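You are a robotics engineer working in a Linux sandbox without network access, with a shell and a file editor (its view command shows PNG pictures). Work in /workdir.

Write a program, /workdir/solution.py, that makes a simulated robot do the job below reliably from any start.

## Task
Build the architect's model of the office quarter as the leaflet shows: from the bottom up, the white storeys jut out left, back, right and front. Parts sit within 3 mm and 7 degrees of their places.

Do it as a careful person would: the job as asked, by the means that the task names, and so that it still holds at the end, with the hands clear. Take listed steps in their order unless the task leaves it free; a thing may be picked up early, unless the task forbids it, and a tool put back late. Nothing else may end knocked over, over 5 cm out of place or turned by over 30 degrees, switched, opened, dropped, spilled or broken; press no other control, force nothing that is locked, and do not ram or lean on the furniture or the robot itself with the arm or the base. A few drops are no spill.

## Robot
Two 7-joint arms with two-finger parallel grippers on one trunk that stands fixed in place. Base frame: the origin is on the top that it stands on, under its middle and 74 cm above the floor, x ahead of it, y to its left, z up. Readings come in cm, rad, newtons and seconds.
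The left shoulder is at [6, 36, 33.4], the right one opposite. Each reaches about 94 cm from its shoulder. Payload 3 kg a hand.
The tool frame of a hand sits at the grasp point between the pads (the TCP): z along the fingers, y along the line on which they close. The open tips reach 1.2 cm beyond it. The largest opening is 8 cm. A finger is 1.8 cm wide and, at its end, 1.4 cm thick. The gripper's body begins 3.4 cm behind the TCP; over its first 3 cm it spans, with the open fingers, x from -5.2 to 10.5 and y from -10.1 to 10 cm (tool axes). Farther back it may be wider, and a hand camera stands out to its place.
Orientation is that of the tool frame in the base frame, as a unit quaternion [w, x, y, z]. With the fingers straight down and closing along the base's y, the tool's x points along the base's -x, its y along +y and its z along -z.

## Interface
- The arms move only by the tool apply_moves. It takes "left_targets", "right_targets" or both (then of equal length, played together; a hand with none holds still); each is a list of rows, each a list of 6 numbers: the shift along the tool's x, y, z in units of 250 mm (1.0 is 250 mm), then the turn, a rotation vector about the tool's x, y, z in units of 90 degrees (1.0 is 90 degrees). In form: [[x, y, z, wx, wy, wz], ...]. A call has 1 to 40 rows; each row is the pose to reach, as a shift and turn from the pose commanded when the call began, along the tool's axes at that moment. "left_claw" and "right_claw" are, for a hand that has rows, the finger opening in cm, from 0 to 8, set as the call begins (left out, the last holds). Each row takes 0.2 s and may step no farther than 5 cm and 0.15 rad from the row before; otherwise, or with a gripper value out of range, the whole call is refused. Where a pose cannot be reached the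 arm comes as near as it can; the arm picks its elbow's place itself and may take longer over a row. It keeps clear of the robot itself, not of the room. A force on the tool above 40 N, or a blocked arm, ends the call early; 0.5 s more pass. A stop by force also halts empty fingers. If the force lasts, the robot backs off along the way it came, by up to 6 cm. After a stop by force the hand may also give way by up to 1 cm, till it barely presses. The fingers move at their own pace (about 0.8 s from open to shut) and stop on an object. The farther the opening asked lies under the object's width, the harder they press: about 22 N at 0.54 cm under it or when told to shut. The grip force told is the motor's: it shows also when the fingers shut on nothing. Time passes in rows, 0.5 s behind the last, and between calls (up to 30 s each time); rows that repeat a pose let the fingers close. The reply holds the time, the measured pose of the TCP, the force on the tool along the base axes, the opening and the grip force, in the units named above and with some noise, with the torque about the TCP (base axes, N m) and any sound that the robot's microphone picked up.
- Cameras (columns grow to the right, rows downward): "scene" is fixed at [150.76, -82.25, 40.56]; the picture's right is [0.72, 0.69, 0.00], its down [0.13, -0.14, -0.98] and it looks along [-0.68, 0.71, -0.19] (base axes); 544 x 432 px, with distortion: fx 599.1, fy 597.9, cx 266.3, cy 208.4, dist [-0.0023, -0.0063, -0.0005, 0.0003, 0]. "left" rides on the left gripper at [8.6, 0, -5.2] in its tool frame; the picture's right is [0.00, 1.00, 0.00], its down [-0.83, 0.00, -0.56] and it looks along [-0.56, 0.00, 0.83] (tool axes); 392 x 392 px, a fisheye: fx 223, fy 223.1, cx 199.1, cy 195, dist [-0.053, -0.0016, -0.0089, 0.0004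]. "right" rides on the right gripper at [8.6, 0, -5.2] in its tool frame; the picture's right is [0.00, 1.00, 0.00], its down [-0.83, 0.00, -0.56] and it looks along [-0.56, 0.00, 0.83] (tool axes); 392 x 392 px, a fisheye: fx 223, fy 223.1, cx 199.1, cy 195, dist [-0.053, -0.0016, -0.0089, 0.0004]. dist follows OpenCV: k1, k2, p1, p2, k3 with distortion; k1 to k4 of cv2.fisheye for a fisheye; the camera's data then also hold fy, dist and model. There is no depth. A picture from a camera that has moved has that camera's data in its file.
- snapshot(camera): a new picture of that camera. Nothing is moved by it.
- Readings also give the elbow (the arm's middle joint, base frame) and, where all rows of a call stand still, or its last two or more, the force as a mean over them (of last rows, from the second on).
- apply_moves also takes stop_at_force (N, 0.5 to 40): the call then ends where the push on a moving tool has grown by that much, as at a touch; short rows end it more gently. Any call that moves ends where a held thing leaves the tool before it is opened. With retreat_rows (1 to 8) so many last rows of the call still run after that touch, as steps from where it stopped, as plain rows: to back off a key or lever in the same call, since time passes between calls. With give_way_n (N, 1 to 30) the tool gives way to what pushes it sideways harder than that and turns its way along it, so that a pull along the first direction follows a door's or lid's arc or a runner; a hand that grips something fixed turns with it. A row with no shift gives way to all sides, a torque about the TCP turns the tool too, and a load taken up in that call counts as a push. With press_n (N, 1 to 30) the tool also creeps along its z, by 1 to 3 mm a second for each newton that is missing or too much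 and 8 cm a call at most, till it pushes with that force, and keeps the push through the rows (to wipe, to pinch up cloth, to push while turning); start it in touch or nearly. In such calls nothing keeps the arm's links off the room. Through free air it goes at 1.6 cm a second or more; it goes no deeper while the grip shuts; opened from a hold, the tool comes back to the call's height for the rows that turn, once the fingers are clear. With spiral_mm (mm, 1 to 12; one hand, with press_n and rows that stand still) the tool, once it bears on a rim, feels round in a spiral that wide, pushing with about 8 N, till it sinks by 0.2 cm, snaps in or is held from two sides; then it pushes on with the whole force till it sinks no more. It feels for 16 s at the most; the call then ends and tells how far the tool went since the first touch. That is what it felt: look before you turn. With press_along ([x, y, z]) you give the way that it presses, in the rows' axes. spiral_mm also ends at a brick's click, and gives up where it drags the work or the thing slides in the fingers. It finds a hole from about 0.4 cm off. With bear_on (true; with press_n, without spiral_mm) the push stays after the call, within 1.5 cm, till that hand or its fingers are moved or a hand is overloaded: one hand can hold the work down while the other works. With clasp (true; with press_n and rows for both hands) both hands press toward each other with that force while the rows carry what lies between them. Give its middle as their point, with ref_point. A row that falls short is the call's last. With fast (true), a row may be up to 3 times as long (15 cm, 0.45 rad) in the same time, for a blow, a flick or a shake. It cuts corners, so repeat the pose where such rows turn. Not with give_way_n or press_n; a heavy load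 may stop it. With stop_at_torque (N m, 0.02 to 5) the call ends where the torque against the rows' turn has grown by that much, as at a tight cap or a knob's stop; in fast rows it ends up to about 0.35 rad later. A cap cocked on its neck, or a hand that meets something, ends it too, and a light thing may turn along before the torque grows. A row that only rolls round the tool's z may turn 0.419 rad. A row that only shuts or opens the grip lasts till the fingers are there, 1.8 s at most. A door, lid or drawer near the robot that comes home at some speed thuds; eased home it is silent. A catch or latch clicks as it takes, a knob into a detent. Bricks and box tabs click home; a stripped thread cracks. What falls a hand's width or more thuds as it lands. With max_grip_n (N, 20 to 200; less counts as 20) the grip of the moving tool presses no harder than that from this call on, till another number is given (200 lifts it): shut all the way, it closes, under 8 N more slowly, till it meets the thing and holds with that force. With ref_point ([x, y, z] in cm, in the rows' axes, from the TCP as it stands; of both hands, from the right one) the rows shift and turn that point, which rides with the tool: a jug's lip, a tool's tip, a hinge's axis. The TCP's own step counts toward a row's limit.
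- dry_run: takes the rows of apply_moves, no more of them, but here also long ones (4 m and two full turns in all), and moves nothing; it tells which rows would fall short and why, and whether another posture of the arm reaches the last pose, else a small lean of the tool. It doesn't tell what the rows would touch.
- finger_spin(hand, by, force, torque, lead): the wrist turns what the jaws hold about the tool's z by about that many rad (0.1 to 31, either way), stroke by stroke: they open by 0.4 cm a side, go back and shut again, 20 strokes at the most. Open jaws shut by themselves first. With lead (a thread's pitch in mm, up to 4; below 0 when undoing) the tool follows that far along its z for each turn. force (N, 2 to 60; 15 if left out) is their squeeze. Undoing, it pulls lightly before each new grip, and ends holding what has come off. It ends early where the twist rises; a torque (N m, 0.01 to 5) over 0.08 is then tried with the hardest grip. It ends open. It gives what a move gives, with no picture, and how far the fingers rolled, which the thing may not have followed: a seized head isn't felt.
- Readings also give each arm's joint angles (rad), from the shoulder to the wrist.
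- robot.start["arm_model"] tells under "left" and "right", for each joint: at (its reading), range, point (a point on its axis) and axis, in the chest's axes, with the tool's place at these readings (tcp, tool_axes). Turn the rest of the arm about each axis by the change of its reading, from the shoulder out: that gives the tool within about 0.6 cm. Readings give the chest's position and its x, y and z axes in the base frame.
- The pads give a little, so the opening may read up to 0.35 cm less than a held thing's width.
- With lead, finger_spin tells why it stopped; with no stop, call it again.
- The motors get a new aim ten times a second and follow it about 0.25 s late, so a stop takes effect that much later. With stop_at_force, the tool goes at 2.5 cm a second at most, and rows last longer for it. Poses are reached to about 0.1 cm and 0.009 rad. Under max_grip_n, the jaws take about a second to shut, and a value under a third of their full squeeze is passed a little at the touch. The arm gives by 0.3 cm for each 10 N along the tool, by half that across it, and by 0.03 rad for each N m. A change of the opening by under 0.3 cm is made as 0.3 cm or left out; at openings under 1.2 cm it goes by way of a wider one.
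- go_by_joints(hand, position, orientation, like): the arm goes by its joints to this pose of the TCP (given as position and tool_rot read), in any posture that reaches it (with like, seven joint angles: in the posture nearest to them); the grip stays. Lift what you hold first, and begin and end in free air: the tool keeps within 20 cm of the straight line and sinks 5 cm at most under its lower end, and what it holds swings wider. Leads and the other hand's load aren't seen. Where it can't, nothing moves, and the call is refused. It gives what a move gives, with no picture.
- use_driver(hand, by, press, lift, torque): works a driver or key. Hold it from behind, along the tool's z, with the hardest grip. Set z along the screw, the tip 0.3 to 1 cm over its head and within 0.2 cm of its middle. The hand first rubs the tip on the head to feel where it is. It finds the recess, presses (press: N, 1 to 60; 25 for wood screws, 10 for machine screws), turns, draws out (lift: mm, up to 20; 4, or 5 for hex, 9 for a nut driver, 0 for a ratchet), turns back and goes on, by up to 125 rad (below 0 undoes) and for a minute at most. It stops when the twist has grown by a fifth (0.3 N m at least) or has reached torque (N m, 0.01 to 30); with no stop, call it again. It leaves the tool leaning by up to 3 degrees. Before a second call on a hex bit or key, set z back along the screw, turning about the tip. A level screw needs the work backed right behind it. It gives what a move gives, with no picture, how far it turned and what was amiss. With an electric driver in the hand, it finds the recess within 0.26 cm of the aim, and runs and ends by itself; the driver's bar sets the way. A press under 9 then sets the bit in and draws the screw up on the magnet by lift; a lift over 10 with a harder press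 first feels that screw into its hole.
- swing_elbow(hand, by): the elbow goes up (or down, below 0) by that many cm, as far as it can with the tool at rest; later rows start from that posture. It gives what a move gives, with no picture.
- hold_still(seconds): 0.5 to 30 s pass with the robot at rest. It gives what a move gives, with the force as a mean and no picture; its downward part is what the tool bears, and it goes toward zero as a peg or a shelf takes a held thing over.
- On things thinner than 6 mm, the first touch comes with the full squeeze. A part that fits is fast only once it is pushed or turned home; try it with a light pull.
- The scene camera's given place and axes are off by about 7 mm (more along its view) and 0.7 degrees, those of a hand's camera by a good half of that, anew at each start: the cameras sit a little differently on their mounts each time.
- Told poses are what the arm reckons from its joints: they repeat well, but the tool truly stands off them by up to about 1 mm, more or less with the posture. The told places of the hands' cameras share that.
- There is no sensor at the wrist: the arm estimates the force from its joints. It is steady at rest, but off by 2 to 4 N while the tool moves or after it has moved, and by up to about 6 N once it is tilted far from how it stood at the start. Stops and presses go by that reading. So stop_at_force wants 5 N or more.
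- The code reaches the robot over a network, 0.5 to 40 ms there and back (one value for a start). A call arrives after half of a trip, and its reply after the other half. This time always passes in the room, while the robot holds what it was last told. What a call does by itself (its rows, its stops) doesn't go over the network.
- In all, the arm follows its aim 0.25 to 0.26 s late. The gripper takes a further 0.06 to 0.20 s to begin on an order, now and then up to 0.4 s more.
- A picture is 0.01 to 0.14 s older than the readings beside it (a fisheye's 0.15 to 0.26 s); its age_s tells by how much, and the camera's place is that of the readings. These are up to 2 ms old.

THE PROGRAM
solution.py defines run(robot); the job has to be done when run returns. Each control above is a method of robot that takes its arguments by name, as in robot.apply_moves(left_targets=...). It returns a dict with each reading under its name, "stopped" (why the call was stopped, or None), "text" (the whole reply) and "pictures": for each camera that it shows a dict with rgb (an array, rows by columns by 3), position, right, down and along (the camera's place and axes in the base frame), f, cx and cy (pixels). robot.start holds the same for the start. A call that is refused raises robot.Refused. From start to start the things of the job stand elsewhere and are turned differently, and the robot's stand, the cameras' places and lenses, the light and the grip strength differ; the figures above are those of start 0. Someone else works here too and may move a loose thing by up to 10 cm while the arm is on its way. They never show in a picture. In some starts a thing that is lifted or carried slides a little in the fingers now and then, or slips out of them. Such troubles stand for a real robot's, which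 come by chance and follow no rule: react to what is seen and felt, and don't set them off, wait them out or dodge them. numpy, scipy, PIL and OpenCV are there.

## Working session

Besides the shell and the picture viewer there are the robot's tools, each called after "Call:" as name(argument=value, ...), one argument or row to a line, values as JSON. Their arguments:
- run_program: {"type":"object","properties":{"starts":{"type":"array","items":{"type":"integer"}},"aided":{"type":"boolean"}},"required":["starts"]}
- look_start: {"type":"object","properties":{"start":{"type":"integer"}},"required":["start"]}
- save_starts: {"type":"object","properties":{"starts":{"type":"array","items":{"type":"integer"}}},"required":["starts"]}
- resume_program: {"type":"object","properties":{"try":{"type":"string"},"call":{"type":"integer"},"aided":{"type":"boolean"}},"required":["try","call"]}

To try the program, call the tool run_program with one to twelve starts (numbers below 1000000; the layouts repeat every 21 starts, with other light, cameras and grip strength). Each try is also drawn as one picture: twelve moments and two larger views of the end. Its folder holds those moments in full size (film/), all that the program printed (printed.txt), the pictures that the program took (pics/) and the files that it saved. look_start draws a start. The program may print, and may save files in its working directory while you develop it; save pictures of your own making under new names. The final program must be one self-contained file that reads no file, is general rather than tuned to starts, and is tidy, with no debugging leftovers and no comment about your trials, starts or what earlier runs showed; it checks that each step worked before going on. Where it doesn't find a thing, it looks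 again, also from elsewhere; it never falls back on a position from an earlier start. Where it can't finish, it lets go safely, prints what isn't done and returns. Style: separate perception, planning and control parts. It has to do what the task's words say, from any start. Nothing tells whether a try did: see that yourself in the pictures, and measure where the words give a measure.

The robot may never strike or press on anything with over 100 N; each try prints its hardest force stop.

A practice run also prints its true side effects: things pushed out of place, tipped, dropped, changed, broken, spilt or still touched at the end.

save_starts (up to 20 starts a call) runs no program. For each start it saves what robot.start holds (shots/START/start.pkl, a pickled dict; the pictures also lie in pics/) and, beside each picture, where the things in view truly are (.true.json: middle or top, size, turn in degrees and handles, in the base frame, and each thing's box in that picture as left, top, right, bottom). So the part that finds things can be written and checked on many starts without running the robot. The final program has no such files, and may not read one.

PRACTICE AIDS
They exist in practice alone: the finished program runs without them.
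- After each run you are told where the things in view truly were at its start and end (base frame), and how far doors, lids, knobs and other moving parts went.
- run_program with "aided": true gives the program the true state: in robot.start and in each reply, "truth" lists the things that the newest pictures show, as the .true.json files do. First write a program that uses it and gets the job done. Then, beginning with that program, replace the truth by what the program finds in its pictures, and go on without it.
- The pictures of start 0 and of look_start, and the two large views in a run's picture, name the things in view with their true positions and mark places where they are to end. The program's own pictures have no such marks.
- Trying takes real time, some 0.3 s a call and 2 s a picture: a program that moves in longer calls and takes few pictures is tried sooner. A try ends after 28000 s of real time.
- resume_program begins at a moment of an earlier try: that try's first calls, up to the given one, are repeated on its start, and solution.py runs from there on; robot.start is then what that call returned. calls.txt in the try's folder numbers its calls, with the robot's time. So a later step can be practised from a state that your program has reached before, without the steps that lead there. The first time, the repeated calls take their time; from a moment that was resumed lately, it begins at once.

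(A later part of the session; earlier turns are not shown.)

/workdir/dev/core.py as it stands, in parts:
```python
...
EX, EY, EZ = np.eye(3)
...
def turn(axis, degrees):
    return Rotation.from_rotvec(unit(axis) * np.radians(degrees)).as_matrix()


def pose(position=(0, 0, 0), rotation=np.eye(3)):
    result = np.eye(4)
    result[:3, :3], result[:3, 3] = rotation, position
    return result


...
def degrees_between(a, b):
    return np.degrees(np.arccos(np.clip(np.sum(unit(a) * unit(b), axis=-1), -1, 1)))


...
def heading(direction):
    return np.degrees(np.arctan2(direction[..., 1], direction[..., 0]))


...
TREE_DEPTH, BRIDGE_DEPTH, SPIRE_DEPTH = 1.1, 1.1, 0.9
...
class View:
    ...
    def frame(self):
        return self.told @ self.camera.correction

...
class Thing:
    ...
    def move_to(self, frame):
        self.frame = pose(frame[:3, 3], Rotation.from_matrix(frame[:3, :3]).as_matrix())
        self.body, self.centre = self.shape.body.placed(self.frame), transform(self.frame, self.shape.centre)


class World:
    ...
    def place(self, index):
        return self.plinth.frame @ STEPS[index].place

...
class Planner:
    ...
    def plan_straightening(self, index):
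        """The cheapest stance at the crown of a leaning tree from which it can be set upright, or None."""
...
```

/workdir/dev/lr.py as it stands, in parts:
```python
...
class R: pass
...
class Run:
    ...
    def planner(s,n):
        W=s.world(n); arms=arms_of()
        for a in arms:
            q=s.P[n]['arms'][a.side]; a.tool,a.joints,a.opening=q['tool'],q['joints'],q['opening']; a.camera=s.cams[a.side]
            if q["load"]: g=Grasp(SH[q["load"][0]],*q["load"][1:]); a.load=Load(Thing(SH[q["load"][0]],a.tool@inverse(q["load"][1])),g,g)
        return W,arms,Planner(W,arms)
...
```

```bash
cd /workdir; grep -n "^class \|^def \|    def " src/3_perception.py; sed -n '/^class World/,$p' src/3_perception.py
```

```text
18:def colour_tones(rgb):
23:def paint_match(tones, paints):
30:def finger_solids(opening, margin=0.0):
34:        def layer(z, inner, outer, half):
43:class Camera:
46:    def __init__(self):
50:    def take_white(self, plinth, views):
60:class View:
63:    def __init__(self, picture, camera, tool, opening):
80:    def frame(self):
84:    def eye(self):
87:    def project(self, points):
96:    def covers(self, pixels, margin=4):
101:    def sees(self, points, solids=()):
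115:    def sample(image, pixels):
119:    def tones(self, pixels):
123:    def edge_field(self):
131:    def edge_maps(self):
138:    def paint_map(self, paint):
143:    def novelty(self, things):
153:    def seed_map(self, shape, known):
162:def outline_samples(shape, eye):
188:def edge_samples(shape, eye):
211:def spot_weights(shape, eye):
222:def match_edges(shape, frame, view, solids, reach):
260:def twist_rows(matches, centre):
264:def robust_weights(matches, residuals, scale):
268:def belief(shift, spin, axes=np.eye(3)):
278:def judge(shape, frame, views, solids):
295:def fit(shape, frame, views, solids, prior, reaches=(6, 4, 3, 2, 2), expected=None):
315:def best_of(fits):
320:def calibrate(plinth, views, solids):
354:def draw(weights, count):
361:def template(shape, direction):
369:def rate_poses(shape, rotations, anchors, views):
383:        def mean_of(maps, layers, pixels):
396:def best_poses(shape, rotations, middles, reach, step, views):
405:def anchored(shape, anchor, rotation):
410:def rest_rotations(shape):
421:def lookalikes(shape, frame):
428:def best_views(views, point, solids, count):
433:        def cost(view):
446:def plausibility(shape, frame, solids):
457:def levelled(shape, frame):
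466:def top_patch(shape, frame, view, solids):
475:def turned_by_marks(shape, frame, views, solids):
477:    def turned(frame, axis):
480:    def roughness(patch):
484:    def darkness(patch):
500:def settle(shape, frame, views, solids, reaches=(4, 3, 2, 2)):
502:    def rated(result, bonus=1.0):
518:def distinct_best(shape, rotations, scores, degrees, count):
528:def guesses(shape, seed, views):
540:def examine(shape, seed, views, solids):
556:class Search:
559:    def __init__(self, world, views, points):
568:    def promise(self, shape):
576:    def find(self, shape, count):
605:def beyond_doubt(shape, result):
612:def same_place(shape, frame, other):
618:def count_alike(things, shape, frame):
623:def scan(shape, rotations, middle, reach, views, solids, prior):
631:class Thing:
634:    def __init__(self, shape, frame, score=SURE):
638:    def move_to(self, frame):
643:class World:
646:    def __init__(self):
652:    def things(self):
655:    def solids(self, without=None):
658:    def unseat(self, index):
662:    def stack_tops(self):
666:    def near_model(self, point):
669:    def place(self, index):
672:    def find_layout(self, views, middle):
689:    def calibrate(self, views):
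694:    def track_layout(self, views):
701:    def move_plinth(self, frame):
706:    def track_plinth(self, views, hiding=()):
714:    def find_plinth(self, views):
721:    def track(self, thing, views, hiding=(), slack=0.3):
735:    def track_loose(self, views, target=None):
757:    def forget(self, thing):
762:    def credit(self, shape, result):
767:    def missing(self, held=()):
772:    def aim(self, index):
782:    def righting(self, index, frame):
788:    def undone(self):
791:    def open_steps(self):
795:    def misfit(self, index, frame):
805:def measure_held(shape, expected, view, solids, as_taken, height_known=False):
812:    def best_from(starts, shift, swing, reaches):
816:    def slipped(asides, drops, swings):
class World:
    """What is known of the things on the table: the layout, the loose parts and the model so far."""

    def __init__(self):
        self.board = self.leaflet = self.plinth = None
        self.loose, self.seated, self.phantoms, self.lost = [], {}, [], []
        self.leaning = set()

    @property
    def things(self):
        return [thing for thing in (self.board, self.leaflet, self.plinth, *self.seated.values(), *self.loose) if thing]

    def solids(self, without=None):
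        return [solid for thing in self.things if thing is not without for solid in thing.body.solids]

    def unseat(self, index):
        self.leaning.discard(index)
        return self.seated.pop(index)

    def stack_tops(self):
        """The seated steps that carry no other part yet."""
        return sorted(set(self.seated) - {STEPS[index].carrier for index in self.seated})

    def near_model(self, point):
        return bool(self.seated) and self.plinth.body.distances(np.array([[*point[:2], PLINTH_TOP]]), 5.0)[0] < 5.0

    def place(self, index):
        return self.plinth.frame @ STEPS[index].place

    def find_layout(self, views, middle):
        """Finds the plinth, the board and the leaflet in pictures from high up. Tells whether it did."""
        level = belief((3, 3, 0.05), (0.1, 0.1, 5))
        plinth = scan(PLINTH, yaws(3), (*middle, BOARD_TOP + PLINTH.anchor[2]), (15, 24), views, [], level)
        if plinth.score < DOUBTFUL:
            return False
        self.plinth = Thing(PLINTH, plinth.frame)
        for camera in {view.camera for view in views}:
            camera.take_white(plinth.frame, views)
        across = np.vstack([yaws(1.5, 66, 115), yaws(1.5, -114, -65)])
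        board = scan(BOARD, across, (*self.plinth.centre[:2], BOARD.anchor[2]), (9, 15), views, self.plinth.body.solids, level)
        self.board = Thing(BOARD, board.frame)
        behind = self.board.centre * (1, 1, 0) + (-24, 0, LEAFLET_FOOT)
        leaflet = scan(LEAFLET, yaws(2, 60, 121) @ LEAFLET_LEAN, behind, (9, 27), views, [], belief((3, 3, 0.1), (1, 1, 5)))
        self.leaflet = Thing(LEAFLET, leaflet.frame)
        return min(board.score, leaflet.score) > DOUBTFUL / 2

    def calibrate(self, views):
        self.plinth.move_to(calibrate(self.plinth.frame, views, []))
        for camera in {view.camera for view in views}:
            camera.take_white(self.plinth.frame, views)

    def track_layout(self, views):
        """Refits the board and the leaflet. Their edges are easily mixed up, so the fit starts from many shifts."""
        for thing, lean, across in ((self.board, 0.1, [0]), (self.leaflet, 1.0, [-0.6, 0, 0.6])):
            prior, solids = belief((0.5, 0.5, 0.05), (lean, lean, 1)), self.solids(thing)
            starts = [shifted(thing.frame @ pose(0.7 * step * EX), shift * EX) for step in range(-6, 7) for shift in across]
            thing.move_to(best_of(fit(thing.shape, start, views, solids, prior, (5, 3, 2)) for start in starts).frame)

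    def move_plinth(self, frame):
        change = frame @ inverse(self.plinth.frame)
        for thing in [self.plinth, *self.seated.values()]:
            thing.move_to(change @ thing.frame)

    def track_plinth(self, views, hiding=()):
        """Refits the plinth, and the model with it, if enough of it is in sight. False if it is not where it was."""
        level = pose((*self.plinth.frame[:2, 3], BOARD_TOP), turn(EZ, heading(self.plinth.frame[:3, 0])))
        result = fit(PLINTH, level, views, self.solids(self.plinth) + list(hiding), belief((0.4, 0.4, 0.08), (0.12, 0.12, 1.5)))
        if result.score > DOUBTFUL and result.seen > 30:
            self.move_plinth(result.frame)
        return result.score > DOUBTFUL or result.seen < 60

    def find_plinth(self, views):
        middle = (*self.plinth.frame[:2, 3], BOARD_TOP + PLINTH.anchor[2])
        result = scan(PLINTH, yaws(3), middle, 12, views, [], belief((3, 3, 0.05), (0.1, 0.1, 5)))
        if result.score > DOUBTFUL:
            self.move_plinth(result.frame)
        return self.track_plinth(views)

    def track(self, thing, views, hiding=(), slack=0.3):
        """Refits a part that is thought not to have moved, or only a little."""
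        shape, solids = thing.shape, self.solids(thing) + list(hiding)
        lean = 4 if shape.is_peg else 1.5
        prior = belief((slack, slack, 0.06), (lean, lean, 5))
        result = fit(shape, thing.frame, views, solids, prior)
        if result.score < 0.7 * thing.score and result.seen > 5 and slack > 0.2:
            rotations = yaws(5, -20, 21) @ thing.frame[:3, :3]
            scores, anchors = best_poses(shape, rotations, [transform(thing.frame, shape.anchor)], 1.2, 0.15, views)
            nudged = fit(shape, anchored(shape, anchors[scores.argmax()], rotations[scores.argmax()]), views, solids, prior)
            if nudged.score > max(1.3 * result.score, 0.7 * thing.score):
                return nudged
        return result

    def track_loose(self, views, target=None):
        """Refits the loose parts that the views show well, and returns those that are gone, after dropping them.

        A part that was thought gone before, and was found at the same place again, is given up less readily.
        """
        gone = []
        for thing in self.loose:
            near = [view for view in best_views(views, thing.centre, self.solids(thing), 3)
                    if np.linalg.norm(view.eye - thing.centre) < 27]
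            if thing is target:
                near = views
            if near:
                result = self.track(thing, near)
                least = min(0.55 * thing.score, DOUBTFUL) * 0.6 ** count_alike(self.lost, thing.shape, thing.frame)
                if result.score < least and (thing is target or result.seen > 15):
                    gone.append(thing)
                elif thing is target or result.score > 0.85 * thing.score:
                    thing.move_to(result.frame)
        self.loose = [thing for thing in self.loose if thing not in gone]
        self.lost += gone
        return gone

    def forget(self, thing):
        """Drops a loose part that could not be taken. A find at the same place counts for less from now on."""
        self.loose.remove(thing)
        self.phantoms.append(thing)

    def credit(self, shape, result):
        """A find; unless it is sure, with its score lowered for each time that no such part could be taken there."""
        misses = count_alike(self.phantoms, shape, result.frame) if result.score < SURE else 0
        return result._replace(score=result.score * 0.85 ** misses)

    def missing(self, held=()):
        """How many parts of each kind are not accounted for."""
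        known = [thing.shape for thing in [*self.loose, *self.seated.values(), *held]]
        return {shape: count - known.count(shape) for shape, count in KIT.items() if count > known.count(shape)}

    def aim(self, index):
        """Where to seat a step's part: at its place, but within the play of its socket on the carrier."""
        step, place = STEPS[index], self.place(index)
        if step.carrier is None:
            return place
        carrier = self.seated[step.carrier].frame
        offset = (carrier[:3, 3] - self.place(step.carrier)[:3, 3]) * (1, 1, 0)
        play = 0.0 if step.shape.is_peg else 0.08
        return shifted(place, unit(offset) * max(np.linalg.norm(offset) - play, 0))

    def righting(self, index, frame):
        """The turn about its hole that brings the crown of a step's tree from a frame to right above the hole."""
        pivot = self.place(index)[:3, 3] + 0.65 * TREE_DEPTH * EZ
        rotation = rotation_onto(unit(transform(frame, TREE.anchor) - pivot), EZ)
        return pose(pivot - rotation @ pivot, rotation)

    def undone(self):
        return [index for index in range(len(STEPS)) if index not in self.seated or index in self.leaning]

    def open_steps(self):
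        """The steps that are not done and have their carrier, in their order."""
        return [index for index in self.undone() if STEPS[index].carrier in (None, *self.seated)]

    def misfit(self, index, frame):
        """How far, in cm and degrees, a pose is from a step's place."""
        shape, place = STEPS[index].shape, self.place(index)
        points = [shape.centre, shape.anchor]
        distance = np.linalg.norm(transform(frame, points) - transform(place, points), axis=1).max()
        if shape.is_round:
            return distance, degrees_between(frame[:3, 2], place[:3, 2])
        return distance, np.degrees(Rotation.from_matrix((inverse(frame) @ place @ shape.symmetries)[:, :3, :3]).magnitude().min())


def measure_held(shape, expected, view, solids, as_taken, height_known=False):
    """Fits a part between the fingers. It may have slid or swung there, or still sit as it was taken.

    The larger a slip, the better it has to explain the picture; more so for the spire, which mirrors its surroundings.
    """
    axes, tilt = view.tool[:3, :3], 4 if shape.is_peg else 1.5

    def best_from(starts, shift, swing, reaches):
        prior = belief(shift, (tilt, swing, tilt), axes) + belief((9, 9, 0.02 if height_known else 9), 90)
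        return best_of(fit(shape, start, [view], solids, prior, reaches) for start in starts)

    def slipped(asides, drops, swings):
        return [twisted(expected, np.r_[aside * axes[:, 0] - drop * EZ, np.radians(swing) * axes[:, 1]], view.tool[:3, 3])
                for aside, drop, swing in itertools.product(asides, [0] if height_known else drops, swings)]

    best, first = (best_from([start], (0.15, 0.05, 0.08), tilt + 1, (5, 3, 2, 2)) for start in (expected, as_taken))
    if first.score > 1.1 * best.score and not height_known:
        best = first
    least = max(best.score, DOUBTFUL / 2) * (1.35 if shape is SPIRE else 1)
    slips = [(slipped([0], (0, 0.4, 0.8), [0]) + slipped((-0.6, 0.6), [0], [0]), 5, 1.25 * least),
             (slipped([0], (0, 0.4, 0.8), (-12, 12)), 12, 1.45 * least),
             (slipped((0, -0.8, 0.8, -1.6, 1.6), (0, 0.7), (0, -25, 25, -50, 50)), 12, max(1.6 * least, LIKELY))]
    for starts, swing, enough in slips[:2 if best.score > DOUBTFUL else 3]:
        slid = best_from(starts, (0.4, 0.06, 0.4), swing, (7, 4, 3, 2, 2))
        if slid.score > max(enough, 1.15 * best.score):
            best = slid
    return best
```

```bash
cd /workdir/dev; cat > t_str.py <<'E'
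from lr import *
import sys,time
for name in sys.argv[1:]:
    r=Run(name); n=len(r.P)-1
    W,arms,Pl=r.planner(n)
    for a in arms:
        a.load=None
    print(name,'yaw %.0f'%heading(W.plinth.frame[:3,0]),W.plinth.centre.round(1),len(W.seated))
    for i in range(6,10):
        if i not in W.seated: continue
        t=W.seated[i]; keep=t.frame
        out=[]
        for ax in (EX,EY,-EX,-EY):
            piv=W.place(i)[:3,3]+0.65*TREE_DEPTH*EZ; R=turn(ax,7)
            t.move_to(pose(piv-R@piv,R)@W.place(i))
            t0=time.time(); s=Pl.plan_straightening(i)
            out.append('none' if s is None else '%s c%.1f lean%.0f w%.1f o%.1f %.0fs'%(s.arm.side[0],s.cost,degrees_between((s.frame@s.grasp.hold)[:3,2],-EZ),s.grasp.width,s.opening,time.time()-t0))
        t.move_to(keep); print('  ',i,' | '.join(out))
E
OMP_NUM_THREADS=1 python3 t_str.py 017_start56 017_start57 017_start52 017_start58 017_start60 017_start50 > /tmp/a.txt 2>&1 &
OMP_NUM_THREADS=1 python3 t_str.py 017_start42 017_start45 017_start46 017_start51 017_start53 > /tmp/b.txt 2>&1; wait; cat /tmp/a.txt /tmp/b.txt
```

```text
017_start56 yaw 90 [49.  12.   2.2] 18
   6 l c1.1 lean13 w2.3 o4.1 0s | l c0.7 lean7 w2.3 o4.1 0s | l c1.5 lean19 w2.3 o4.1 0s | l c2.6 lean10 w2.3 o3.4 0s
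   7 r c1.4 lean7 w2.3 o4.1 1s | r c1.0 lean7 w2.3 o4.1 0s | r c1.7 lean11 w2.3 o4.1 0s | r c1.5 lean11 w2.3 o4.1 0s
   8 none | l c3.6 lean37 w2.3 o4.1 0s | none | none
   9 l c4.8 lean36 w2.3 o4.1 0s | l c2.9 lean21 w2.3 o4.1 1s | r c1.4 lean11 w2.3 o4.1 0s | r c1.7 lean11 w2.3 o4.1 0s
017_start57 yaw -91 [51.5  9.2  2.2] 18
   6 l c1.7 lean19 w2.3 o4.1 0s | l c2.4 lean10 w2.3 o3.4 0s | l c1.5 lean13 w2.3 o4.1 0s | l c0.8 lean7 w2.3 o4.1 0s
   7 l c2.4 lean7 w2.3 o4.1 0s | l c3.1 lean11 w2.3 o4.1 0s | l c2.5 lean7 w2.3 o4.1 1s | l c2.5 lean7 w2.3 o4.1 0s
   8 none | none | none | r c4.5 lean37 w2.3 o4.1 1s
   9 r c1.3 lean11 w2.3 o4.1 0s | l c3.2 lean11 w2.3 o4.1 0s | none | r c2.5 lean21 w2.3 o4.1 1s
017_start52 yaw -3 [47.6  9.3  2.2] 18
   6 r c1.4 lean7 w2.3 o4.1 0s | l c1.7 lean19 w2.3 o4.1 0s | l c2.9 lean8 w2.3 o4.1 0s | l c1.2 lean13 w2.3 o4.1 0s
   7 r c1.1 lean7 w2.3 o4.1 1s | r c1.6 lean7 w2.3 o4.1 0s | r c2.5 lean11 w2.3 o4.1 0s | r c1.4 lean7 w2.3 o4.1 1s
   8 l c5.3 lean22 w2.3 o4.1 0s | none | none | l c1.5 lean17 w2.3 o4.1 0s
   9 l c3.3 lean19 w2.3 o4.1 0s | l c0.9 lean11 w2.3 o4.1 0s | r c1.8 lean11 w2.3 o4.1 0s | l c2.0 lean21 w2.3 o4.1 0s
017_start58 yaw 90 [48.4 15.4  2.2] 18
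   6 l c1.2 lean13 w2.3 o4.1 0s | l c0.8 lean7 w2.3 o4.1 0s | l c1.5 lean19 w2.3 o4.1 0s | l c3.1 lean8 w2.3 o4.1 0s
   7 r c1.3 lean7 w2.3 o4.1 1s | r c1.0 lean7 w2.3 o4.1 1s | r c1.7 lean7 w2.3 o4.1 0s | r c1.8 lean11 w2.3 o4.1 0s
   8 l c3.2 lean34 w2.3 o4.1 0s | l c3.4 lean37 w2.3 o4.1 0s | none | none
   9 l c3.7 lean21 w2.3 o4.1 0s | l c1.9 lean21 w2.3 o4.1 1s | r c1.4 lean11 w2.3 o4.1 0s | r c1.8 lean11 w2.3 o4.1 0s
017_start60 yaw 90 [49.  12.8  2.2] 18
   6 l c1.1 lean13 w2.3 o4.1 0s | l c0.7 lean7 w2.3 o4.1 0s | l c1.5 lean19 w2.3 o4.1 0s | l c2.8 lean10 w2.3 o3.4 0s
   7 r c1.4 lean7 w2.3 o4.1 0s | r c1.0 lean7 w2.3 o4.1 0s | r c1.9 lean7 w2.3 o4.1 0s | r c2.1 lean11 w2.3 o4.1 0s
   8 r c3.2 lean34 w2.3 o4.1 0s | l c3.4 lean37 w2.3 o4.1 1s | none | none
   9 l c3.6 lean21 w2.3 o4.1 0s | l c2.0 lean21 w2.3 o4.1 1s | r c1.2 lean11 w2.3 o4.1 0s | r c1.6 lean11 w2.3 o4.1 0s
017_start50 yaw 91 [44.2 18.5  2.1] 18
   6 l c1.5 lean13 w2.3 o4.1 0s | l c1.3 lean7 w2.3 o4.1 0s | l c1.9 lean19 w2.3 o4.1 0s | l c3.3 lean10 w2.3 o3.4 0s
   7 r c1.4 lean7 w2.3 o4.1 1s | r c1.0 lean7 w2.3 o4.1 1s | r c1.8 lean7 w2.3 o4.1 0s | r c1.5 lean11 w2.3 o4.1 0s
   8 none | l c3.3 lean37 w2.3 o4.1 0s | none | none
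   9 r c2.7 lean21 w2.3 o4.1 0s | r c2.2 lean21 w2.3 o4.1 0s | r c1.8 lean11 w2.3 o4.1 0s | r c1.7 lean11 w2.3 o4.1 0s
017_start42 yaw 89 [49.1 12.4  2.2] 18
   6 l c1.1 lean13 w2.3 o4.1 1s | l c0.8 lean7 w2.3 o4.1 0s | l c1.5 lean19 w2.3 o4.1 0s | l c2.9 lean8 w2.3 o4.1 0s
   7 r c1.5 lean7 w2.3 o4.1 1s | r c1.0 lean7 w2.3 o4.1 0s | r c1.8 lean11 w2.3 o4.1 0s | r c1.6 lean11 w2.3 o4.1 0s
   8 l c7.8 lean52 w2.3 o2.9 1s | l c4.7 lean37 w2.3 o4.1 0s | l c8.0 lean53 w2.3 o2.9 1s | l c8.3 lean60 w2.3 o2.9 1s
   9 l c3.5 lean21 w2.3 o4.1 0s | l c2.1 lean21 w2.3 o4.1 1s | r c1.3 lean11 w2.3 o4.1 0s | r c2.1 lean11 w2.3 o4.1 0s
017_start45 yaw 90 [49.4 12.8  2.1] 18
   6 l c1.1 lean13 w2.3 o4.1 0s | l c0.7 lean7 w2.3 o4.1 0s | l c1.5 lean19 w2.3 o4.1 0s | l c2.6 lean10 w2.3 o3.4 0s
   7 r c1.5 lean7 w2.3 o4.1 1s | r c1.0 lean7 w2.3 o4.1 0s | r c1.9 lean11 w2.3 o4.1 0s | r c1.6 lean11 w2.3 o4.1 0s
   8 r c3.4 lean34 w2.3 o4.1 0s | r c4.2 lean36 w2.3 o4.1 1s | none | none
   9 l c3.6 lean21 w2.3 o4.1 0s | l c2.0 lean21 w2.3 o4.1 1s | r c1.3 lean11 w2.3 o4.1 0s | r c1.9 lean11 w2.3 o4.1 0s
017_start46 yaw 89 [47.5 16.1  2.1] 18
   6 l c1.1 lean13 w2.3 o4.1 0s | l c0.9 lean7 w2.3 o4.1 0s | l c1.6 lean19 w2.3 o4.1 0s | l c3.1 lean8 w2.3 o4.1 0s
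   7 r c1.3 lean7 w2.3 o4.1 0s | r c1.0 lean7 w2.3 o4.1 0s | r c1.7 lean11 w2.3 o4.1 0s | r c1.8 lean11 w2.3 o4.1 0s
   8 l c3.3 lean34 w2.3 o4.1 0s | l c3.3 lean37 w2.3 o4.1 0s | none | none
   9 l c4.1 lean21 w2.3 o4.1 0s | r c2.6 lean21 w2.3 o4.1 0s | r c1.2 lean11 w2.3 o4.1 0s | r c1.8 lean11 w2.3 o4.1 0s
017_start51 yaw 88 [49.2  7.9  2.1] 18
   6 l c1.0 lean13 w2.3 o4.1 0s | l c0.8 lean7 w2.3 o4.1 0s | l c1.6 lean19 w2.3 o4.1 0s | l c2.9 lean8 w2.3 o4.1 0s
   7 r c1.3 lean7 w2.3 o4.1 1s | r c0.9 lean7 w2.3 o4.1 1s | r c1.4 lean11 w2.3 o4.1 0s | r c1.7 lean11 w2.3 o4.1 0s
   8 none | r c3.4 lean37 w2.3 o4.1 0s | none | none
   9 l c4.0 lean21 w2.3 o4.1 0s | l c4.1 lean21 w2.3 o4.1 0s | r c1.1 lean11 w2.3 o4.1 0s | r c1.6 lean11 w2.3 o4.1 0s
017_start53 yaw 90 [49.1 12.8  2.1] 18
   6 l c1.1 lean13 w2.3 o4.1 0s | l c0.7 lean7 w2.3 o4.1 0s | l c1.5 lean19 w2.3 o4.1 0s | l c2.9 lean10 w2.3 o3.4 0s
   7 r c1.4 lean7 w2.3 o4.1 1s | r c1.0 lean7 w2.3 o4.1 1s | r c1.7 lean11 w2.3 o4.1 0s | r c1.5 lean11 w2.3 o4.1 0s
   8 none | l c3.4 lean37 w2.3 o4.1 1s | none | none
   9 l c4.0 lean21 w2.3 o4.1 0s | l c2.3 lean21 w2.3 o4.1 1s | r c1.4 lean11 w2.3 o4.1 0s | r c1.8 lean11 w2.3 o4.1 0s
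```

```bash
cd /workdir; sed -n 440,555p src/3_perception.py; cat dev/t_survey.py; cat dev/t_mark.py
```

```text
LEANS = np.array([np.eye(3)] + [turn((np.cos(a), np.sin(a), 0), lean) for lean, count in ((8, 6), (16, 10), (24, 12))
                                for a in np.arange(count) * 2 * np.pi / count])


def plausibility(shape, frame, solids):
    """Near 1 where a part rests on something, less where it would float, cut into things or tip over."""
    points = transform(frame, np.r_[shape.skin, [shape.anchor]])
    gaps = Body(solids + TABLE.solids).distances(points)
    floating, cutting = max(gaps.min() - 0.1, 0), max(-gaps.min() - 0.15, 0)
    support = cv2.convexHull(points[gaps < max(gaps.min(), 0) + 0.2, :2].astype(np.float32))
    tipping = max(-cv2.pointPolygonTest(support, tuple(points[-1, :2]), True) - 0.3, 0)
    return ((0.5 + 0.5 * np.exp(-(floating / 0.4) ** 2)) * (0.8 + 0.2 * np.exp(-(tipping / 0.4) ** 2))
            * np.exp(-(cutting / 0.6) ** 2))


def levelled(shape, frame):
    """The pose turned so that the part lies on a face or stands, if it nearly does; else None."""
    axis = 2 if shape.is_round else np.abs(frame[2, :3]).argmax()
    up = frame[:3, axis] * np.sign(frame[2, axis])
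    if degrees_between(up, EZ) > (50 if shape.is_round else 8):
        return None
    return anchored(shape, transform(frame, shape.anchor), rotation_onto(up, EZ) @ frame[:3, :3])


def top_patch(shape, frame, view, solids):
    """The brightness over a square of an upright block's top, round its stud; None if the view does not show it well."""
    points = transform(frame, grid(2 * shape.anchor * EZ, 1.2, 0.15))
    ray = view.eye - points.mean(0)
    if np.linalg.norm(ray) > 32 or degrees_between(ray, frame[:3, 2]) > 55 or view.sees(points[::6], solids).mean() < 0.9:
        return None
    return view.tones(view.project(points).reshape(17, 17, 2))[..., 0]


def turned_by_marks(shape, frame, views, solids):
    """A level block's pose, turned so that its stud is where the views show one, or its socket, which is dark inside."""
    def turned(frame, axis):
        return frame @ anchored(shape, shape.anchor, turn(axis, 180))

    def roughness(patch):
        patch = cv2.GaussianBlur(patch, (0, 0), 0.7)
        return np.log(sum(np.mean(np.diff(patch, 2, axis) ** 2) for axis in (0, 1)) + 1e-9) / 2

    def darkness(patch):
        return np.percentile(np.r_[patch[[0, -1]], patch.T[[0, -1]]], 40) - np.percentile(patch[4:-4, 4:-4], 80)

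    if shape not in BLOCKS or abs(frame[2, 2]) < 0.7:
        return frame
    upright = frame if frame[2, 2] > 0 else turned(frame, EX)
    ends = [upright, turned(upright, EZ)][:2 if shape.symmetry == 1 else 1]
    rows = [[top_patch(shape, end, view, solids) for end in ends] for view in views]
    rows = [row for row in rows if all(patch is not None for patch in row)]
    if not rows:
        return frame
    end = int(np.mean([roughness(row[-1]) - roughness(row[0]) for row in rows]) > 0.5)
    is_over = np.median([darkness(row[end]) for row in rows]) > 0.25 if len(rows) > 1 else frame[2, 2] < 0
    return turned(ends[end], EX) if is_over else ends[end]


def settle(shape, frame, views, solids, reaches=(4, 3, 2, 2)):
    """Fits a loose part, both freely and as resting on what is under it, and takes the likelier."""
    def rated(result, bonus=1.0):
        return result._replace(score=result.score * plausibility(shape, result.frame, solids) * bonus)

    free = fit(shape, frame, views, solids, belief(0.7, 12), reaches)
    marked = turned_by_marks(shape, free.frame, views, solids)
    fits = [rated(free if np.allclose(marked, free.frame) else fit(shape, marked, views, solids, belief(0.7, 12), (3, 2)))]
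    level = levelled(shape, fits[0].frame)
    for start, lean in [(fits[0].frame, 5)] + [(level, 0.1)] * (level is not None):
        grounds = [0, BOARD_TOP, BOARD_TOP + PLINTH_TOP] + [RACK_TOP - TREE_DEPTH] * (shape.is_peg and start is level)
        for rise in np.subtract(grounds, transform(start, shape.skin)[:, 2].min()):
            if abs(rise) < 0.5:
                resting = fit(shape, raised(start, rise), views, solids, belief((0.7, 0.7, 0.03), (lean, lean, 12)), (3, 2))
                fits.append(rated(resting, 1.06 + 0.08 * shape.is_peg if start is level else 1.02))
    return best_of(fits)


def distinct_best(shape, rotations, scores, degrees, count):
    """Indices of the best scores, with rotations that differ by so much, or give another outline."""
    scores, least = scores.copy(), max(0.06, 0.8 * scores.max())
    while count > 0 and scores.max() > least:
        index, count = scores.argmax(), count - 1
        yield index
        cosines = np.einsum("rij,ij->rj", rotations, rotations[index])
        scores[(cosines[:, 2] if shape.is_round else np.abs(cosines).min(1)) > np.cos(np.radians(degrees))] = 0


def guesses(shape, seed, views):
    """Likely poses of a part whose anchor lies near a seed point, the best first."""
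    rotations = rest_rotations(shape)
    scores, anchors = best_poses(shape, rotations, [seed + EZ * z for z in (-0.9, 0, 0.9)], 1.5, 0.3, views[:3])
    for index in distinct_best(shape, rotations, scores, 30, 3):
        turned = np.vstack([LEANS @ turn(EZ, yaw) @ rotations[index] for yaw in (-6, 0, 6)])
        levels = [anchors[index] + EZ * z for z in (-0.6, -0.3, 0, 0.3, 0.6)]
        fine, places = best_poses(shape, turned, levels, 0.45, 0.15, views[:3])
        for best in distinct_best(shape, turned, fine, 10, 3):
            yield anchored(shape, places[best], turned[best])


def examine(shape, seed, views, solids):
    """The best fit of a part whose anchor lies near a seed point."""
    views = best_views(views, seed + EZ, solids, 4)
    fits = []
    for frame in guesses(shape, seed, views) if len(views) > 1 else ():
        fits.append(settle(shape, frame, views, solids))
        best = best_of(fits)
        likeness = max(result.edges * np.sqrt(result.colour) for result in fits)
        if best.score > SURE + (0.25 if shape.is_peg else 0.05) or likeness < DOUBTFUL - 0.2 + 0.06 * min(len(fits), 4):
            break
    if not fits or best.score < DOUBTFUL / 2:
        return None
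    others = [settle(shape, frame, views, solids, (3, 2)) for frame in lookalikes(shape, best.frame)]
    return max([best, *others], key=lambda result: result.score * (1.15 if result.frame[2, 2] > 0.8 else 1))


from lr import *
import sys,time
from multiprocessing import Pool
np.set_printoptions(precision=1,suppress=True,linewidth=200)
names=sys.argv[2].split(',')
def one(d):
    r=Run(d); N=next(n for n,p in enumerate(r.P) if 'survey' not in p['caller']); out=d[-11:]
    views=[r.view(n) for n in range(2,N) if 'look_closer' not in r.P[n]['caller']]
    for name in names:
        shape=SH[name]; W=r.world(N); order=list(KIT)
        known=[t for t in W.loose if t.shape is shape]
        W.loose=[t for t in W.loose if order.index(t.shape)<order.index(shape)]
        pts=transform(W.board.frame, block_of_points((0, 0), (48, 26), 5.0)); t=time.time()
        F=Search(W,views,pts).find(shape,KIT[shape])
        T=[np.array(t['centre']) for t in r.P[5]['truth'] if name in t['name']]+([k.centre for k in known] if shape is TREE else [])
        ok=[min(np.linalg.norm(transform(f.frame,shape.centre)-c) for c in T)<1 for f in F]
        out+=' | %s %.0fs '%(name,time.time()-t)+' '.join(('%.2f' if o else '(%.2f)')%f.score for f,o in zip(F[:7],ok))+('' if sum(ok)>=KIT[shape] else ' MISSING')
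    return out
for o in Pool(2).imap(one,sorted(glob.glob('/workdir/runs/'+sys.argv[1]))): print(o,flush=True)
from lr import *
from multiprocessing import Pool
def patch(view,frame,centre,solids):
    g=np.stack(np.meshgrid(np.linspace(-1.2,1.2,17),np.linspace(-1.2,1.2,17),[0]),-1)[:,:,0]+centre
    pts=transform(frame,g.reshape(-1,3))
    if view.sees(pts[::6],solids).mean()<0.9: return None
    return view.tones(view.project(pts).reshape(17,17,2))[...,0]
def one(d):
    r=Run(d); out=[]
    for n,p in enumerate(r.P):
        if not p['truth'] or p['world']['plinth'] is None or n+1>=len(r.P): continue
        if 'survey' in p['caller']: W=r.world(max(k for k,q in enumerate(r.P) if 'survey' in q['caller'])+1)
        else: W=r.world(n+1)
        view=None
        for t in W.loose:
            if t.shape.name not in('storey','lobby block','roof garden','tower top','wing floor','round hall','solar roof') or abs(t.frame[2,2])<0.7: continue
            T=min([x for x in p['truth'] if t.shape.name in x['name']],key=lambda x:np.linalg.norm(t.centre-x['centre']),default=None)
            if T is None or np.linalg.norm(t.centre-T['centre'])>1.0: continue
            view=view or r.view(n)
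            dist=np.linalg.norm(view.eye-t.centre); steep=degrees_between(view.eye-t.centre,EZ)
            if dist>30 or steep>55: continue
            f=t.frame
            if f[2,2]<0: f=f@anchored(t.shape,t.shape.anchor,turn(EX,180))
            h=2*t.shape.anchor[2]
            a=patch(view,f,(0,0,h),W.solids(t)); b=patch(view,f,(2.6,0,h),W.solids(t)) if t.shape.name=='storey' else a
            if a is None or b is None: continue
            if t.shape.name=='storey' and T['tilt']<90 and abs(wrapped_degrees(heading(f[:3,0])-T['yaw']))>90: a,b=b,a
            end=2.6*(t.shape.name=='storey' and (T['tilt']<90 and abs(wrapped_degrees(heading(f[:3,0])-T['yaw']))>90 or T['tilt']>90 and b.std()>a.std())); top=patch(view,f,(end,0,h+0.7*(t.shape.name not in('tower top','solar roof'))),[]); out.append(dict(top=top,run=d[-11:],n=n,shape=t.shape.name,up=T['tilt']<90,dist=dist,steep=steep,a=a,b=b,caller=p['caller'][-1],key=tuple(np.round(T['centre']))))
    return out
if __name__=='__main__':
    O=sum(Pool(2).map(one,sorted(glob.glob('/workdir/runs/01[257]_*'))),[]); pickle.dump(O,open('/tmp/mark.pkl','wb')); print(len(O))
```

```bash
cd /workdir; sed -n 283,398p src/4_planning.py
```

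```text
    """

    def __init__(self, shape, frames, obstacles, steepest, costs=0.0, focus=None, least=LEAST_GAP, blind_cost=0.0):
        self.shape, self.frames, self.obstacles, self.steepest, self.costs = shape, frames, obstacles, steepest, costs
        self.focus, self.least, self.blind_cost = focus, least, blind_cost
        self.stances, self.approaches, self.variant_costs = {}, {}, {}

    def lean_costs(self, grasp):
        lean = degrees_between(self.frames[:, :3, :3] @ grasp.hold[:3, 2], -EZ)
        costs = (lean / 30) ** 2 + lean / 40 + self.costs + self.blind_cost * grasp.hides_trunk
        return np.where(lean <= self.steepest, costs, np.inf)

    def open_costs(self, grasp):
        """The lean costs, without end where a corner of the hand would be too near to something."""
        if grasp not in self.variant_costs:
            costs = self.variant_costs[grasp] = self.lean_costs(grasp)
            variants, corners = np.flatnonzero(np.isfinite(costs)), hand_corners(round(min(8.0, grasp.width + 0.6), 1))
            if len(variants):
                points = np.vstack([transform(tool, corners) for tool in self.frames[variants] @ grasp.hold])
                costs[variants[self.obstacles.distances(points, 0.2).reshape(len(variants), -1).min(1) < self.least]] = np.inf
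        return self.variant_costs[grasp].copy()

    def approach(self, grasp, variant):
        key = grasp, variant
        if key not in self.approaches:
            tool = self.frames[variant] @ grasp.hold
            cost, opening = approach(self.obstacles, tool, grasp.width, self.least)
            if opening and any(self.obstacles.gap(grasp.hand, raised(tool, height)) < self.least for height in (1, 2.5, 4, 6)):
                cost = np.inf
            if cost < np.inf and self.focus is not None:
                for height, blind_cost in ((2.0, 3.0), (0.0, 0.7)):
                    eye = transform(raised(tool, height), CAMERA_MOUNT[:3, 3])
                    cost += blind_cost * any(solid.hides(eye, self.focus[None])[0] for solid in self.obstacles.solids)
            self.approaches[key] = cost, opening
        return self.approaches[key]

    def stance(self, arm, grasp):
        """The arm's cheapest stance with a grasp; its cost is without end if there is none."""
        key = arm, grasp
        if key not in self.stances:
            best, costs = Stance(np.inf, arm, None, grasp, None), self.open_costs(grasp)
            variants = np.flatnonzero(np.isfinite(costs))
            if len(variants):
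                tools = self.frames[variants] @ grasp.hold
                strains = arm.strain(np.r_[tools, [backed(tool, STAND_OFF) for tool in tools]], self.obstacles)
                costs[variants] += strains.reshape(2, -1).max(0)
            for variant in np.argsort(costs):
                if costs[variant] >= best.cost:
                    break
                cost, opening = self.approach(grasp, variant)
                if costs[variant] + cost < best.cost:
                    best = Stance(costs[variant] + cost, arm, self.frames[variant], grasp, opening)
            self.stances[key] = best
        return self.stances[key]


class Way:
    """Finds paths for a moving body among obstacles. One that escapes may begin too near, if it gets no nearer."""

    def __init__(self, body, obstacles, escapes):
        self.body, self.obstacles, self.escapes = body, obstacles, escapes

    def straight(self, start, end, least, long_way=False):
        """Tool poses that keep the least gap, in shorter rows where it is narrow; else None."""
        tools, narrowest = leg(start, end, long_way), CRUISE_GAP
        widest = self.obstacles.gap(self.body, start) if self.escapes else np.inf
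        for tool in tools:
            gap = self.obstacles.gap(self.body, tool)
            if gap < min(least, widest - 0.1):
                return None
            narrowest, widest = min(narrowest, gap), max(widest, gap)
        return tools if narrowest >= CRUISE_GAP else leg(start, end, long_way, ROW_SHIFT / 3)

    def near(self, start, end, resting):
        """A straight path that comes no closer to things than the body is at a resting pose."""
        return self.straight(start, end, min(self.obstacles.gap(self.body, resting) - 0.15, LEAST_GAP))

    def over(self, start, goal):
        """Paths that go up, across and down, the lowest first."""
        twist, least = twist_between(start, goal), CRUISE_GAP
        nearby = np.linalg.norm(twist[:2]) < 3 and np.linalg.norm(twist[3:]) < 0.2
        if nearby:
            least = np.clip(0.8 * min(self.obstacles.gap(self.body, end) for end in (start, goal)), LEAST_GAP, CRUISE_GAP)
        for height in np.arange(min(start[2, 3], goal[2, 3]), 46, 2.5):
            first, last = (raised(end, max(0, height - end[2, 3])) for end in (start, goal))
            for long_way in (False, True):
                lowest = min((self.body.skin @ tool[2, :3]).min() + tool[2, 3] for tool in [first] + leg(first, last, long_way))
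                across = self.straight(first, last, least, long_way) if lowest >= CRUISE_FLOOR or nearby > long_way else None
                if across is not None:
                    up, down = self.near(start, first, start), self.near(last, goal, goal)
                    if up is None or down is None:
                        return
                    yield up + across + down


class Planner:
    """Chooses grasps, handovers, viewpoints and routes that keep clear of what is known."""

    def __init__(self, world, arms):
        self.world, self.arms = world, arms
        self.failures = []

    def other(self, arm):
        return next(other for other in self.arms if other is not arm)

    def obstacles(self, without=()):
        return Body.joined([TABLE, UNSEEN] + [thing.body for thing in self.world.things if thing not in without])

    def route(self, arm, goal, opening=None):
        """Tool poses to a goal, or None if there is no way. At either end the hand may first draw back."""
        body, obstacles = arm.moving_body(opening), Body.joined([self.obstacles(), self.other(arm).standing_body()])
        for out, back, escapes in ((0, 0, False), (6, 0, False), (0, 6, False), (6, 6, False), (12, 12, False), (0, 0, True)):
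            way, start, end = Way(body, obstacles, escapes), backed(arm.tool, out), backed(goal, back)
            leaving, arriving = way.near(arm.tool, start, arm.tool), way.near(end, goal, goal)
            if leaving is not None and arriving is not None:
                for tools in itertools.islice(way.over(start, end), 8):
```

```bash
cd /workdir; sed -n '/^TREE_DEPTH/,$p' src/2_kit.py | cut -c1-190 | tail -n 150
```

```text
def make_dome():
    shape = Shape("dome", 0)
    shape.add_round([(2.5, 0), (2.5, 0.9), (2.45, 1.35), (2.28, 1.85), (1.94, 2.32), (1.44, 2.68), (0.78, 2.92),
                     (0.05, 3.0)], "teal")
    shape.add_socket(0.82, "teal")
    shape.grips = [Grip((0, 0, 0.75), None, 5.0, 0, (0, 0.4, 0.6))]
    return shape.finish()


def make_bridge():
    shape = Shape("footbridge", 2, 0.3)
    shape.add_box((-3.6, -1, 2.0), (3.6, 1, 2.8), "red")
    for side in (-1, 1):
        shape.add_box((side * 2.6 - 0.6, -1, 0.15), (side * 2.6 + 0.6, 1, 2.0), "red")
        shape.solids.append(Solid.box((side * 2.6 - 0.45, -0.85, 0), (side * 2.6 + 0.45, 0.85, 0.15)))
        shape.add_box((-3.6, side * 0.9 - 0.1, 2.8), (3.6, side * 0.9 + 0.1, 3.3), "red")
        shape.grips += [Grip((side * 1.3, 0, 2.5), EY, 2.0, 0.6, (0, 0.4)), Grip((side * 2.6, 0, 2.3), EY, 2.0, 1.2, (0, 0.4)),
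                        Grip((side * 2.6, 0, 1.65), EZ, 3.3, 2.0, (0.2, 0.7)), Grip((side * 0.7, 0, 2.65), EZ, 1.3, 2.0, (0.2, 0.7))]
    shape.grips += [Grip((0, 0, 2.5), EY, 2.0, 0, (0, 0.4)), Grip((0, 0, 2.5), EX, 7.2, 2.0, (0, 0.4, 0.7))]
    return shape.finish()


def make_tree():
    shape = Shape("tree", 0, 0.25)
    shape.add_round([(0.5, 2.2), (1.0, 2.55), (1.15, 3.2), (1.15, 3.7), (1.02, 4.3), (0.65, 4.8), (0.05, 5.0)], "leaf")
    shape.add_round(PEG_TIP + [(PEG_RADIUS, 2.2)], "bark")
    shape.grips = [Grip((0, 0, 3.45), None, 2.3, 0, (0,)), Grip((0, 0, 3.45), None, 2.3, 1.2, (0.4,)),
                   Grip((0, 0, 0.95), None, 0.54, 1.0, (0, 0.45)),
                   Grip((0, 0, 0.5), None, 0.54, 2.0, (0, 0.45)), Grip((0, 0, 3.45), None, 2.3, 2.0, (0.7,), False),
                   Grip((0, 0, 3.45), turn(EX, 25) @ EY, 2.6, 2.0, (0.2, 0.6), False),
                   Grip((0, 0, 3.45), turn(EX, 45) @ EY, 2.7, 3.0, (0.2, 0.6), False),
                   Grip((0, -0.5, 3.8), turn(EX, 60) @ EY, 2.85, 4.0, (0.2, 0.6), False),
                   Grip((0, 0, 0.95), None, 0.54, 3.0, (0.7,), False), Grip((0, 0, 0.1), None, 0.54, 3.0, (0.45, 0.7), False),
                   Grip((0, 0, 2.5), EZ, 5.0, 5.0, (0, 0.6), False)]
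    return shape.finish()


def make_spire():
    shape = Shape("spire", 0, 0.25)
    shape.add_round([(0.7, 0.9), (0.7, 2.3)], "mirror")
    shape.add_round(PEG_TIP + [(PEG_RADIUS, 0.9)], "mirror")
    shape.add_round([(PEG_RADIUS, 2.3), (0.16, 5.6)], "mirror")
    shape.add_rim(0.7, 2.3, "steel", "mirror")
    shape.add_spots([point for point, _, _ in shape.ring((0, 0, 2.3), 0.48)], EZ, "steel")
    shape.grips = [Grip((0, 0, 1.8), None, 1.4, 0, (0, 0.45)), Grip((0, 0, 2.1), None, 1.4, 0.7, (0, 0.45)),
                   Grip((0, 0, 3.4), None, 0.47, 1.5, (0, 0.45)), Grip((0, 0, -0.2), None, 0.54, 2.0, (0, 0.45)),
                   Grip((0, 0, 1.6), None, 1.4, 1.5, (0.45, 0.7), False), Grip((0, 0, 3.4), None, 0.47, 3.0, (0.7,), False),
                   Grip((0, 0, 4.6), None, 0.4, 3.0, (0, 0.45, 0.7), False), Grip((0, 0, 2.8), EZ, 5.6, 6.0, (0, 0.6), False),
                   Grip((0, 0, 1.6), turn(EX, 40) @ EY, 2.25, 6.0, (0.45, 0.7), False)]
    return shape.finish("steel")


def make_plinth():
    shape = Shape("plinth", 1, 0.7)
    shape.solids.append(Solid.box((-12, -9.5, 0), (12, 9.5, PLINTH_TOP)))

    def paint(x, y, half_x, half_y, name, ground="grey", ends=True):
        shape.add_panel((x, y, PLINTH_TOP), EY * half_y, -EX * half_x, name, ground, ends)
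        spots = [(x + a * half_x, y + b * half_y, PLINTH_TOP) for a in (-0.7, 0.7) for b in (-0.7, -0.2, 0.2, 0.7)]
        shape.add_spots(spots, EZ, name)

    shape.add_panel((0, 0, PLINTH_TOP), EX * 11.85, EY * 9.35, "grey", "walnut")
    paint(0, 0, 1.2, 9.35, "river", ends=False)
    paint(*TOWER_SITE, 3.0, 3.0, "plot")
    paint(*WING_SITE, 4.6, 2.3, "clay")
    paint(6.75, 0.4, 4.75, 1.8, "lawn")
    paint(-7.75, -5.4, 3.75, 3.6, "lawn")
    for side in (-1, 1):
        shape.add_panel((2.6 * side, BRIDGE_SITE[1], PLINTH_TOP), EX * 0.65, EY * 1.05, "hole", "grey")
    shape.add_disc((*HALL_SITE, PLINTH_TOP), 2.6, "sand", "grey")
    for site in TREE_SITES:
        shape.add_disc((*site, PLINTH_TOP), HOLE_RADIUS, "hole", "lawn")
    shape.add_spots([(x, y, PLINTH_TOP) for x, y in [(-10.5, 8), (-6, 8), (-2, 8), (-10.5, 3), (-2, 3), (-10.5, -0.5),
                                                     (-2.5, -1), (-2.5, -8), (3, -8), (3.5, -2.5), (11, -8.5)]], EZ, "grey")
    for site, half in [(TOWER_SITE, STUD), (WING_SITE, LONG_STUD), (HALL_SITE, 0.75)]:
        shape.add_stud((*site, PLINTH_TOP), half, "plot", 0.2)
    return shape.finish()


def make_board():
    """The board that the kit lies on, with the rack for the trees and the spire. To the hands its holes are one slot."""
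    shape = Shape("board", 1, 1.2)
    shape.add_box((-37, -16, 0), (37, 16, BOARD_TOP), "board")
    shape.spacing = 0.6
    shape.add_box((-12.5, -13.2, BOARD_TOP), (12.5, -10.8, RACK_TOP), "rack")
    for x in 5.5 * np.arange(-2, 3):
        shape.add_disc((x, -12, RACK_TOP), 0.3, "hole", "rack")
    shape.finish()
    shape.solids[1:] = [Solid.box((-12.5, y - 0.4, 0), (12.5, y + 0.4, top)) for y, top in
                        [(-12.8, RACK_TOP), (-12, RACK_TOP - TREE_DEPTH), (-11.2, RACK_TOP)]]
    return shape


def make_leaflet():
    """The leaflet on its stand, with its origin in the middle of its lower edge and z up its page."""
    shape = Shape("leaflet", 1, 1.2)
    shape.add_box((-21, 0, 0), (21, 0.4, 29.7), "paper", spots=False)
    shape.add_spots([(x, 0, z) for x in np.linspace(-20, 20, 9) for z in (0.6, 1.2)], -EY, "paper")
    shape.add_spots([(x, 0, z) for x in (-20.3, 20.3) for z in np.linspace(3, 24, 8)], -EY, "paper")
    shape.add_panel((12.08, 0, 4.45), EX * 4.38, EZ * 3.45, "plan", "paper")
    for x, z, paint in [(14, 6.6, "navy"), (15.3, 6.6, "navy"), (14.9, 2.4, "teal"), (8.5, 2.4, "green"), (9.8, 2.8, "green")]:
        shape.add_spots([(x, 0, z)] * 2, -EY, paint)
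    shape.finish()
    shape.anchor = np.zeros(3)
    page = shape.corners @ LEAFLET_LEAN.T
    shape.solids = [Solid(np.r_[page, page * (1, 1, 0) - EZ * LEAFLET_FOOT] @ LEAFLET_LEAN)]
    return shape


BOARD, LEAFLET = make_board(), make_leaflet()
PLINTH, WING, ROOF, HALL, DOME = make_plinth(), make_wing(), make_roof(), make_hall(), make_dome()
BRIDGE, TREE, LOBBY, STOREY = make_bridge(), make_tree(), make_lobby(), make_storey()
GARDEN, TOP, SPIRE = make_garden(), make_top(), make_spire()
BLOCKS = WING, ROOF, HALL, LOBBY, STOREY, GARDEN, TOP

# A step of the leaflet: the part's place in the plinth's frame (x to the right, y to the back),
# the index of the step whose part carries it, and how far it sinks over a stud or into a hole.
Step = namedtuple("Step", "name shape place carrier depth")


def leaflet_steps():
    steps = []

    def stack(site, layers):
        height, carrier = PLINTH_TOP, None
        for name, shape, yaw in layers:
            depth = {TREE: TREE_DEPTH, BRIDGE: BRIDGE_DEPTH, SPIRE: SPIRE_DEPTH}.get(shape)
            steps.append(Step(name, shape, pose((*site, height - (depth or 0)), turn(EZ, yaw)), carrier, depth or STUD_HEIGHT))
            height, carrier = height + shape.solids[0].corners[:, 2].max(), len(steps) - 1

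    stack(WING_SITE, [("lower wing floor", WING, 0), ("upper wing floor", WING, 0), ("solar roof", ROOF, 0)])
    stack(HALL_SITE, [("round hall", HALL, 0), ("dome", DOME, 0)])
    stack(BRIDGE_SITE, [("footbridge", BRIDGE, 0)])
    for number, site in enumerate(TREE_SITES, 1):
        stack(site, [(f"tree {number}", TREE, 0)])
    stack(TOWER_SITE, [("lobby block", LOBBY, 0), ("storey jutting left", STOREY, 180), ("storey jutting back", STOREY, 90),
                       ("storey jutting right", STOREY, 0), ("storey jutting front", STOREY, -90),
                       ("roof garden", GARDEN, 0), ("tower top", TOP, 0), ("spire", SPIRE, 0)])
    return steps


STEPS = leaflet_steps()

# The parts by kind, from the plainest to tell apart to the hardest.
KIT = {shape: sum(step.shape is shape for step in STEPS)
       for shape in (WING, ROOF, DOME, BRIDGE, TOP, GARDEN, TREE, LOBBY, HALL, STOREY, SPIRE)}
```

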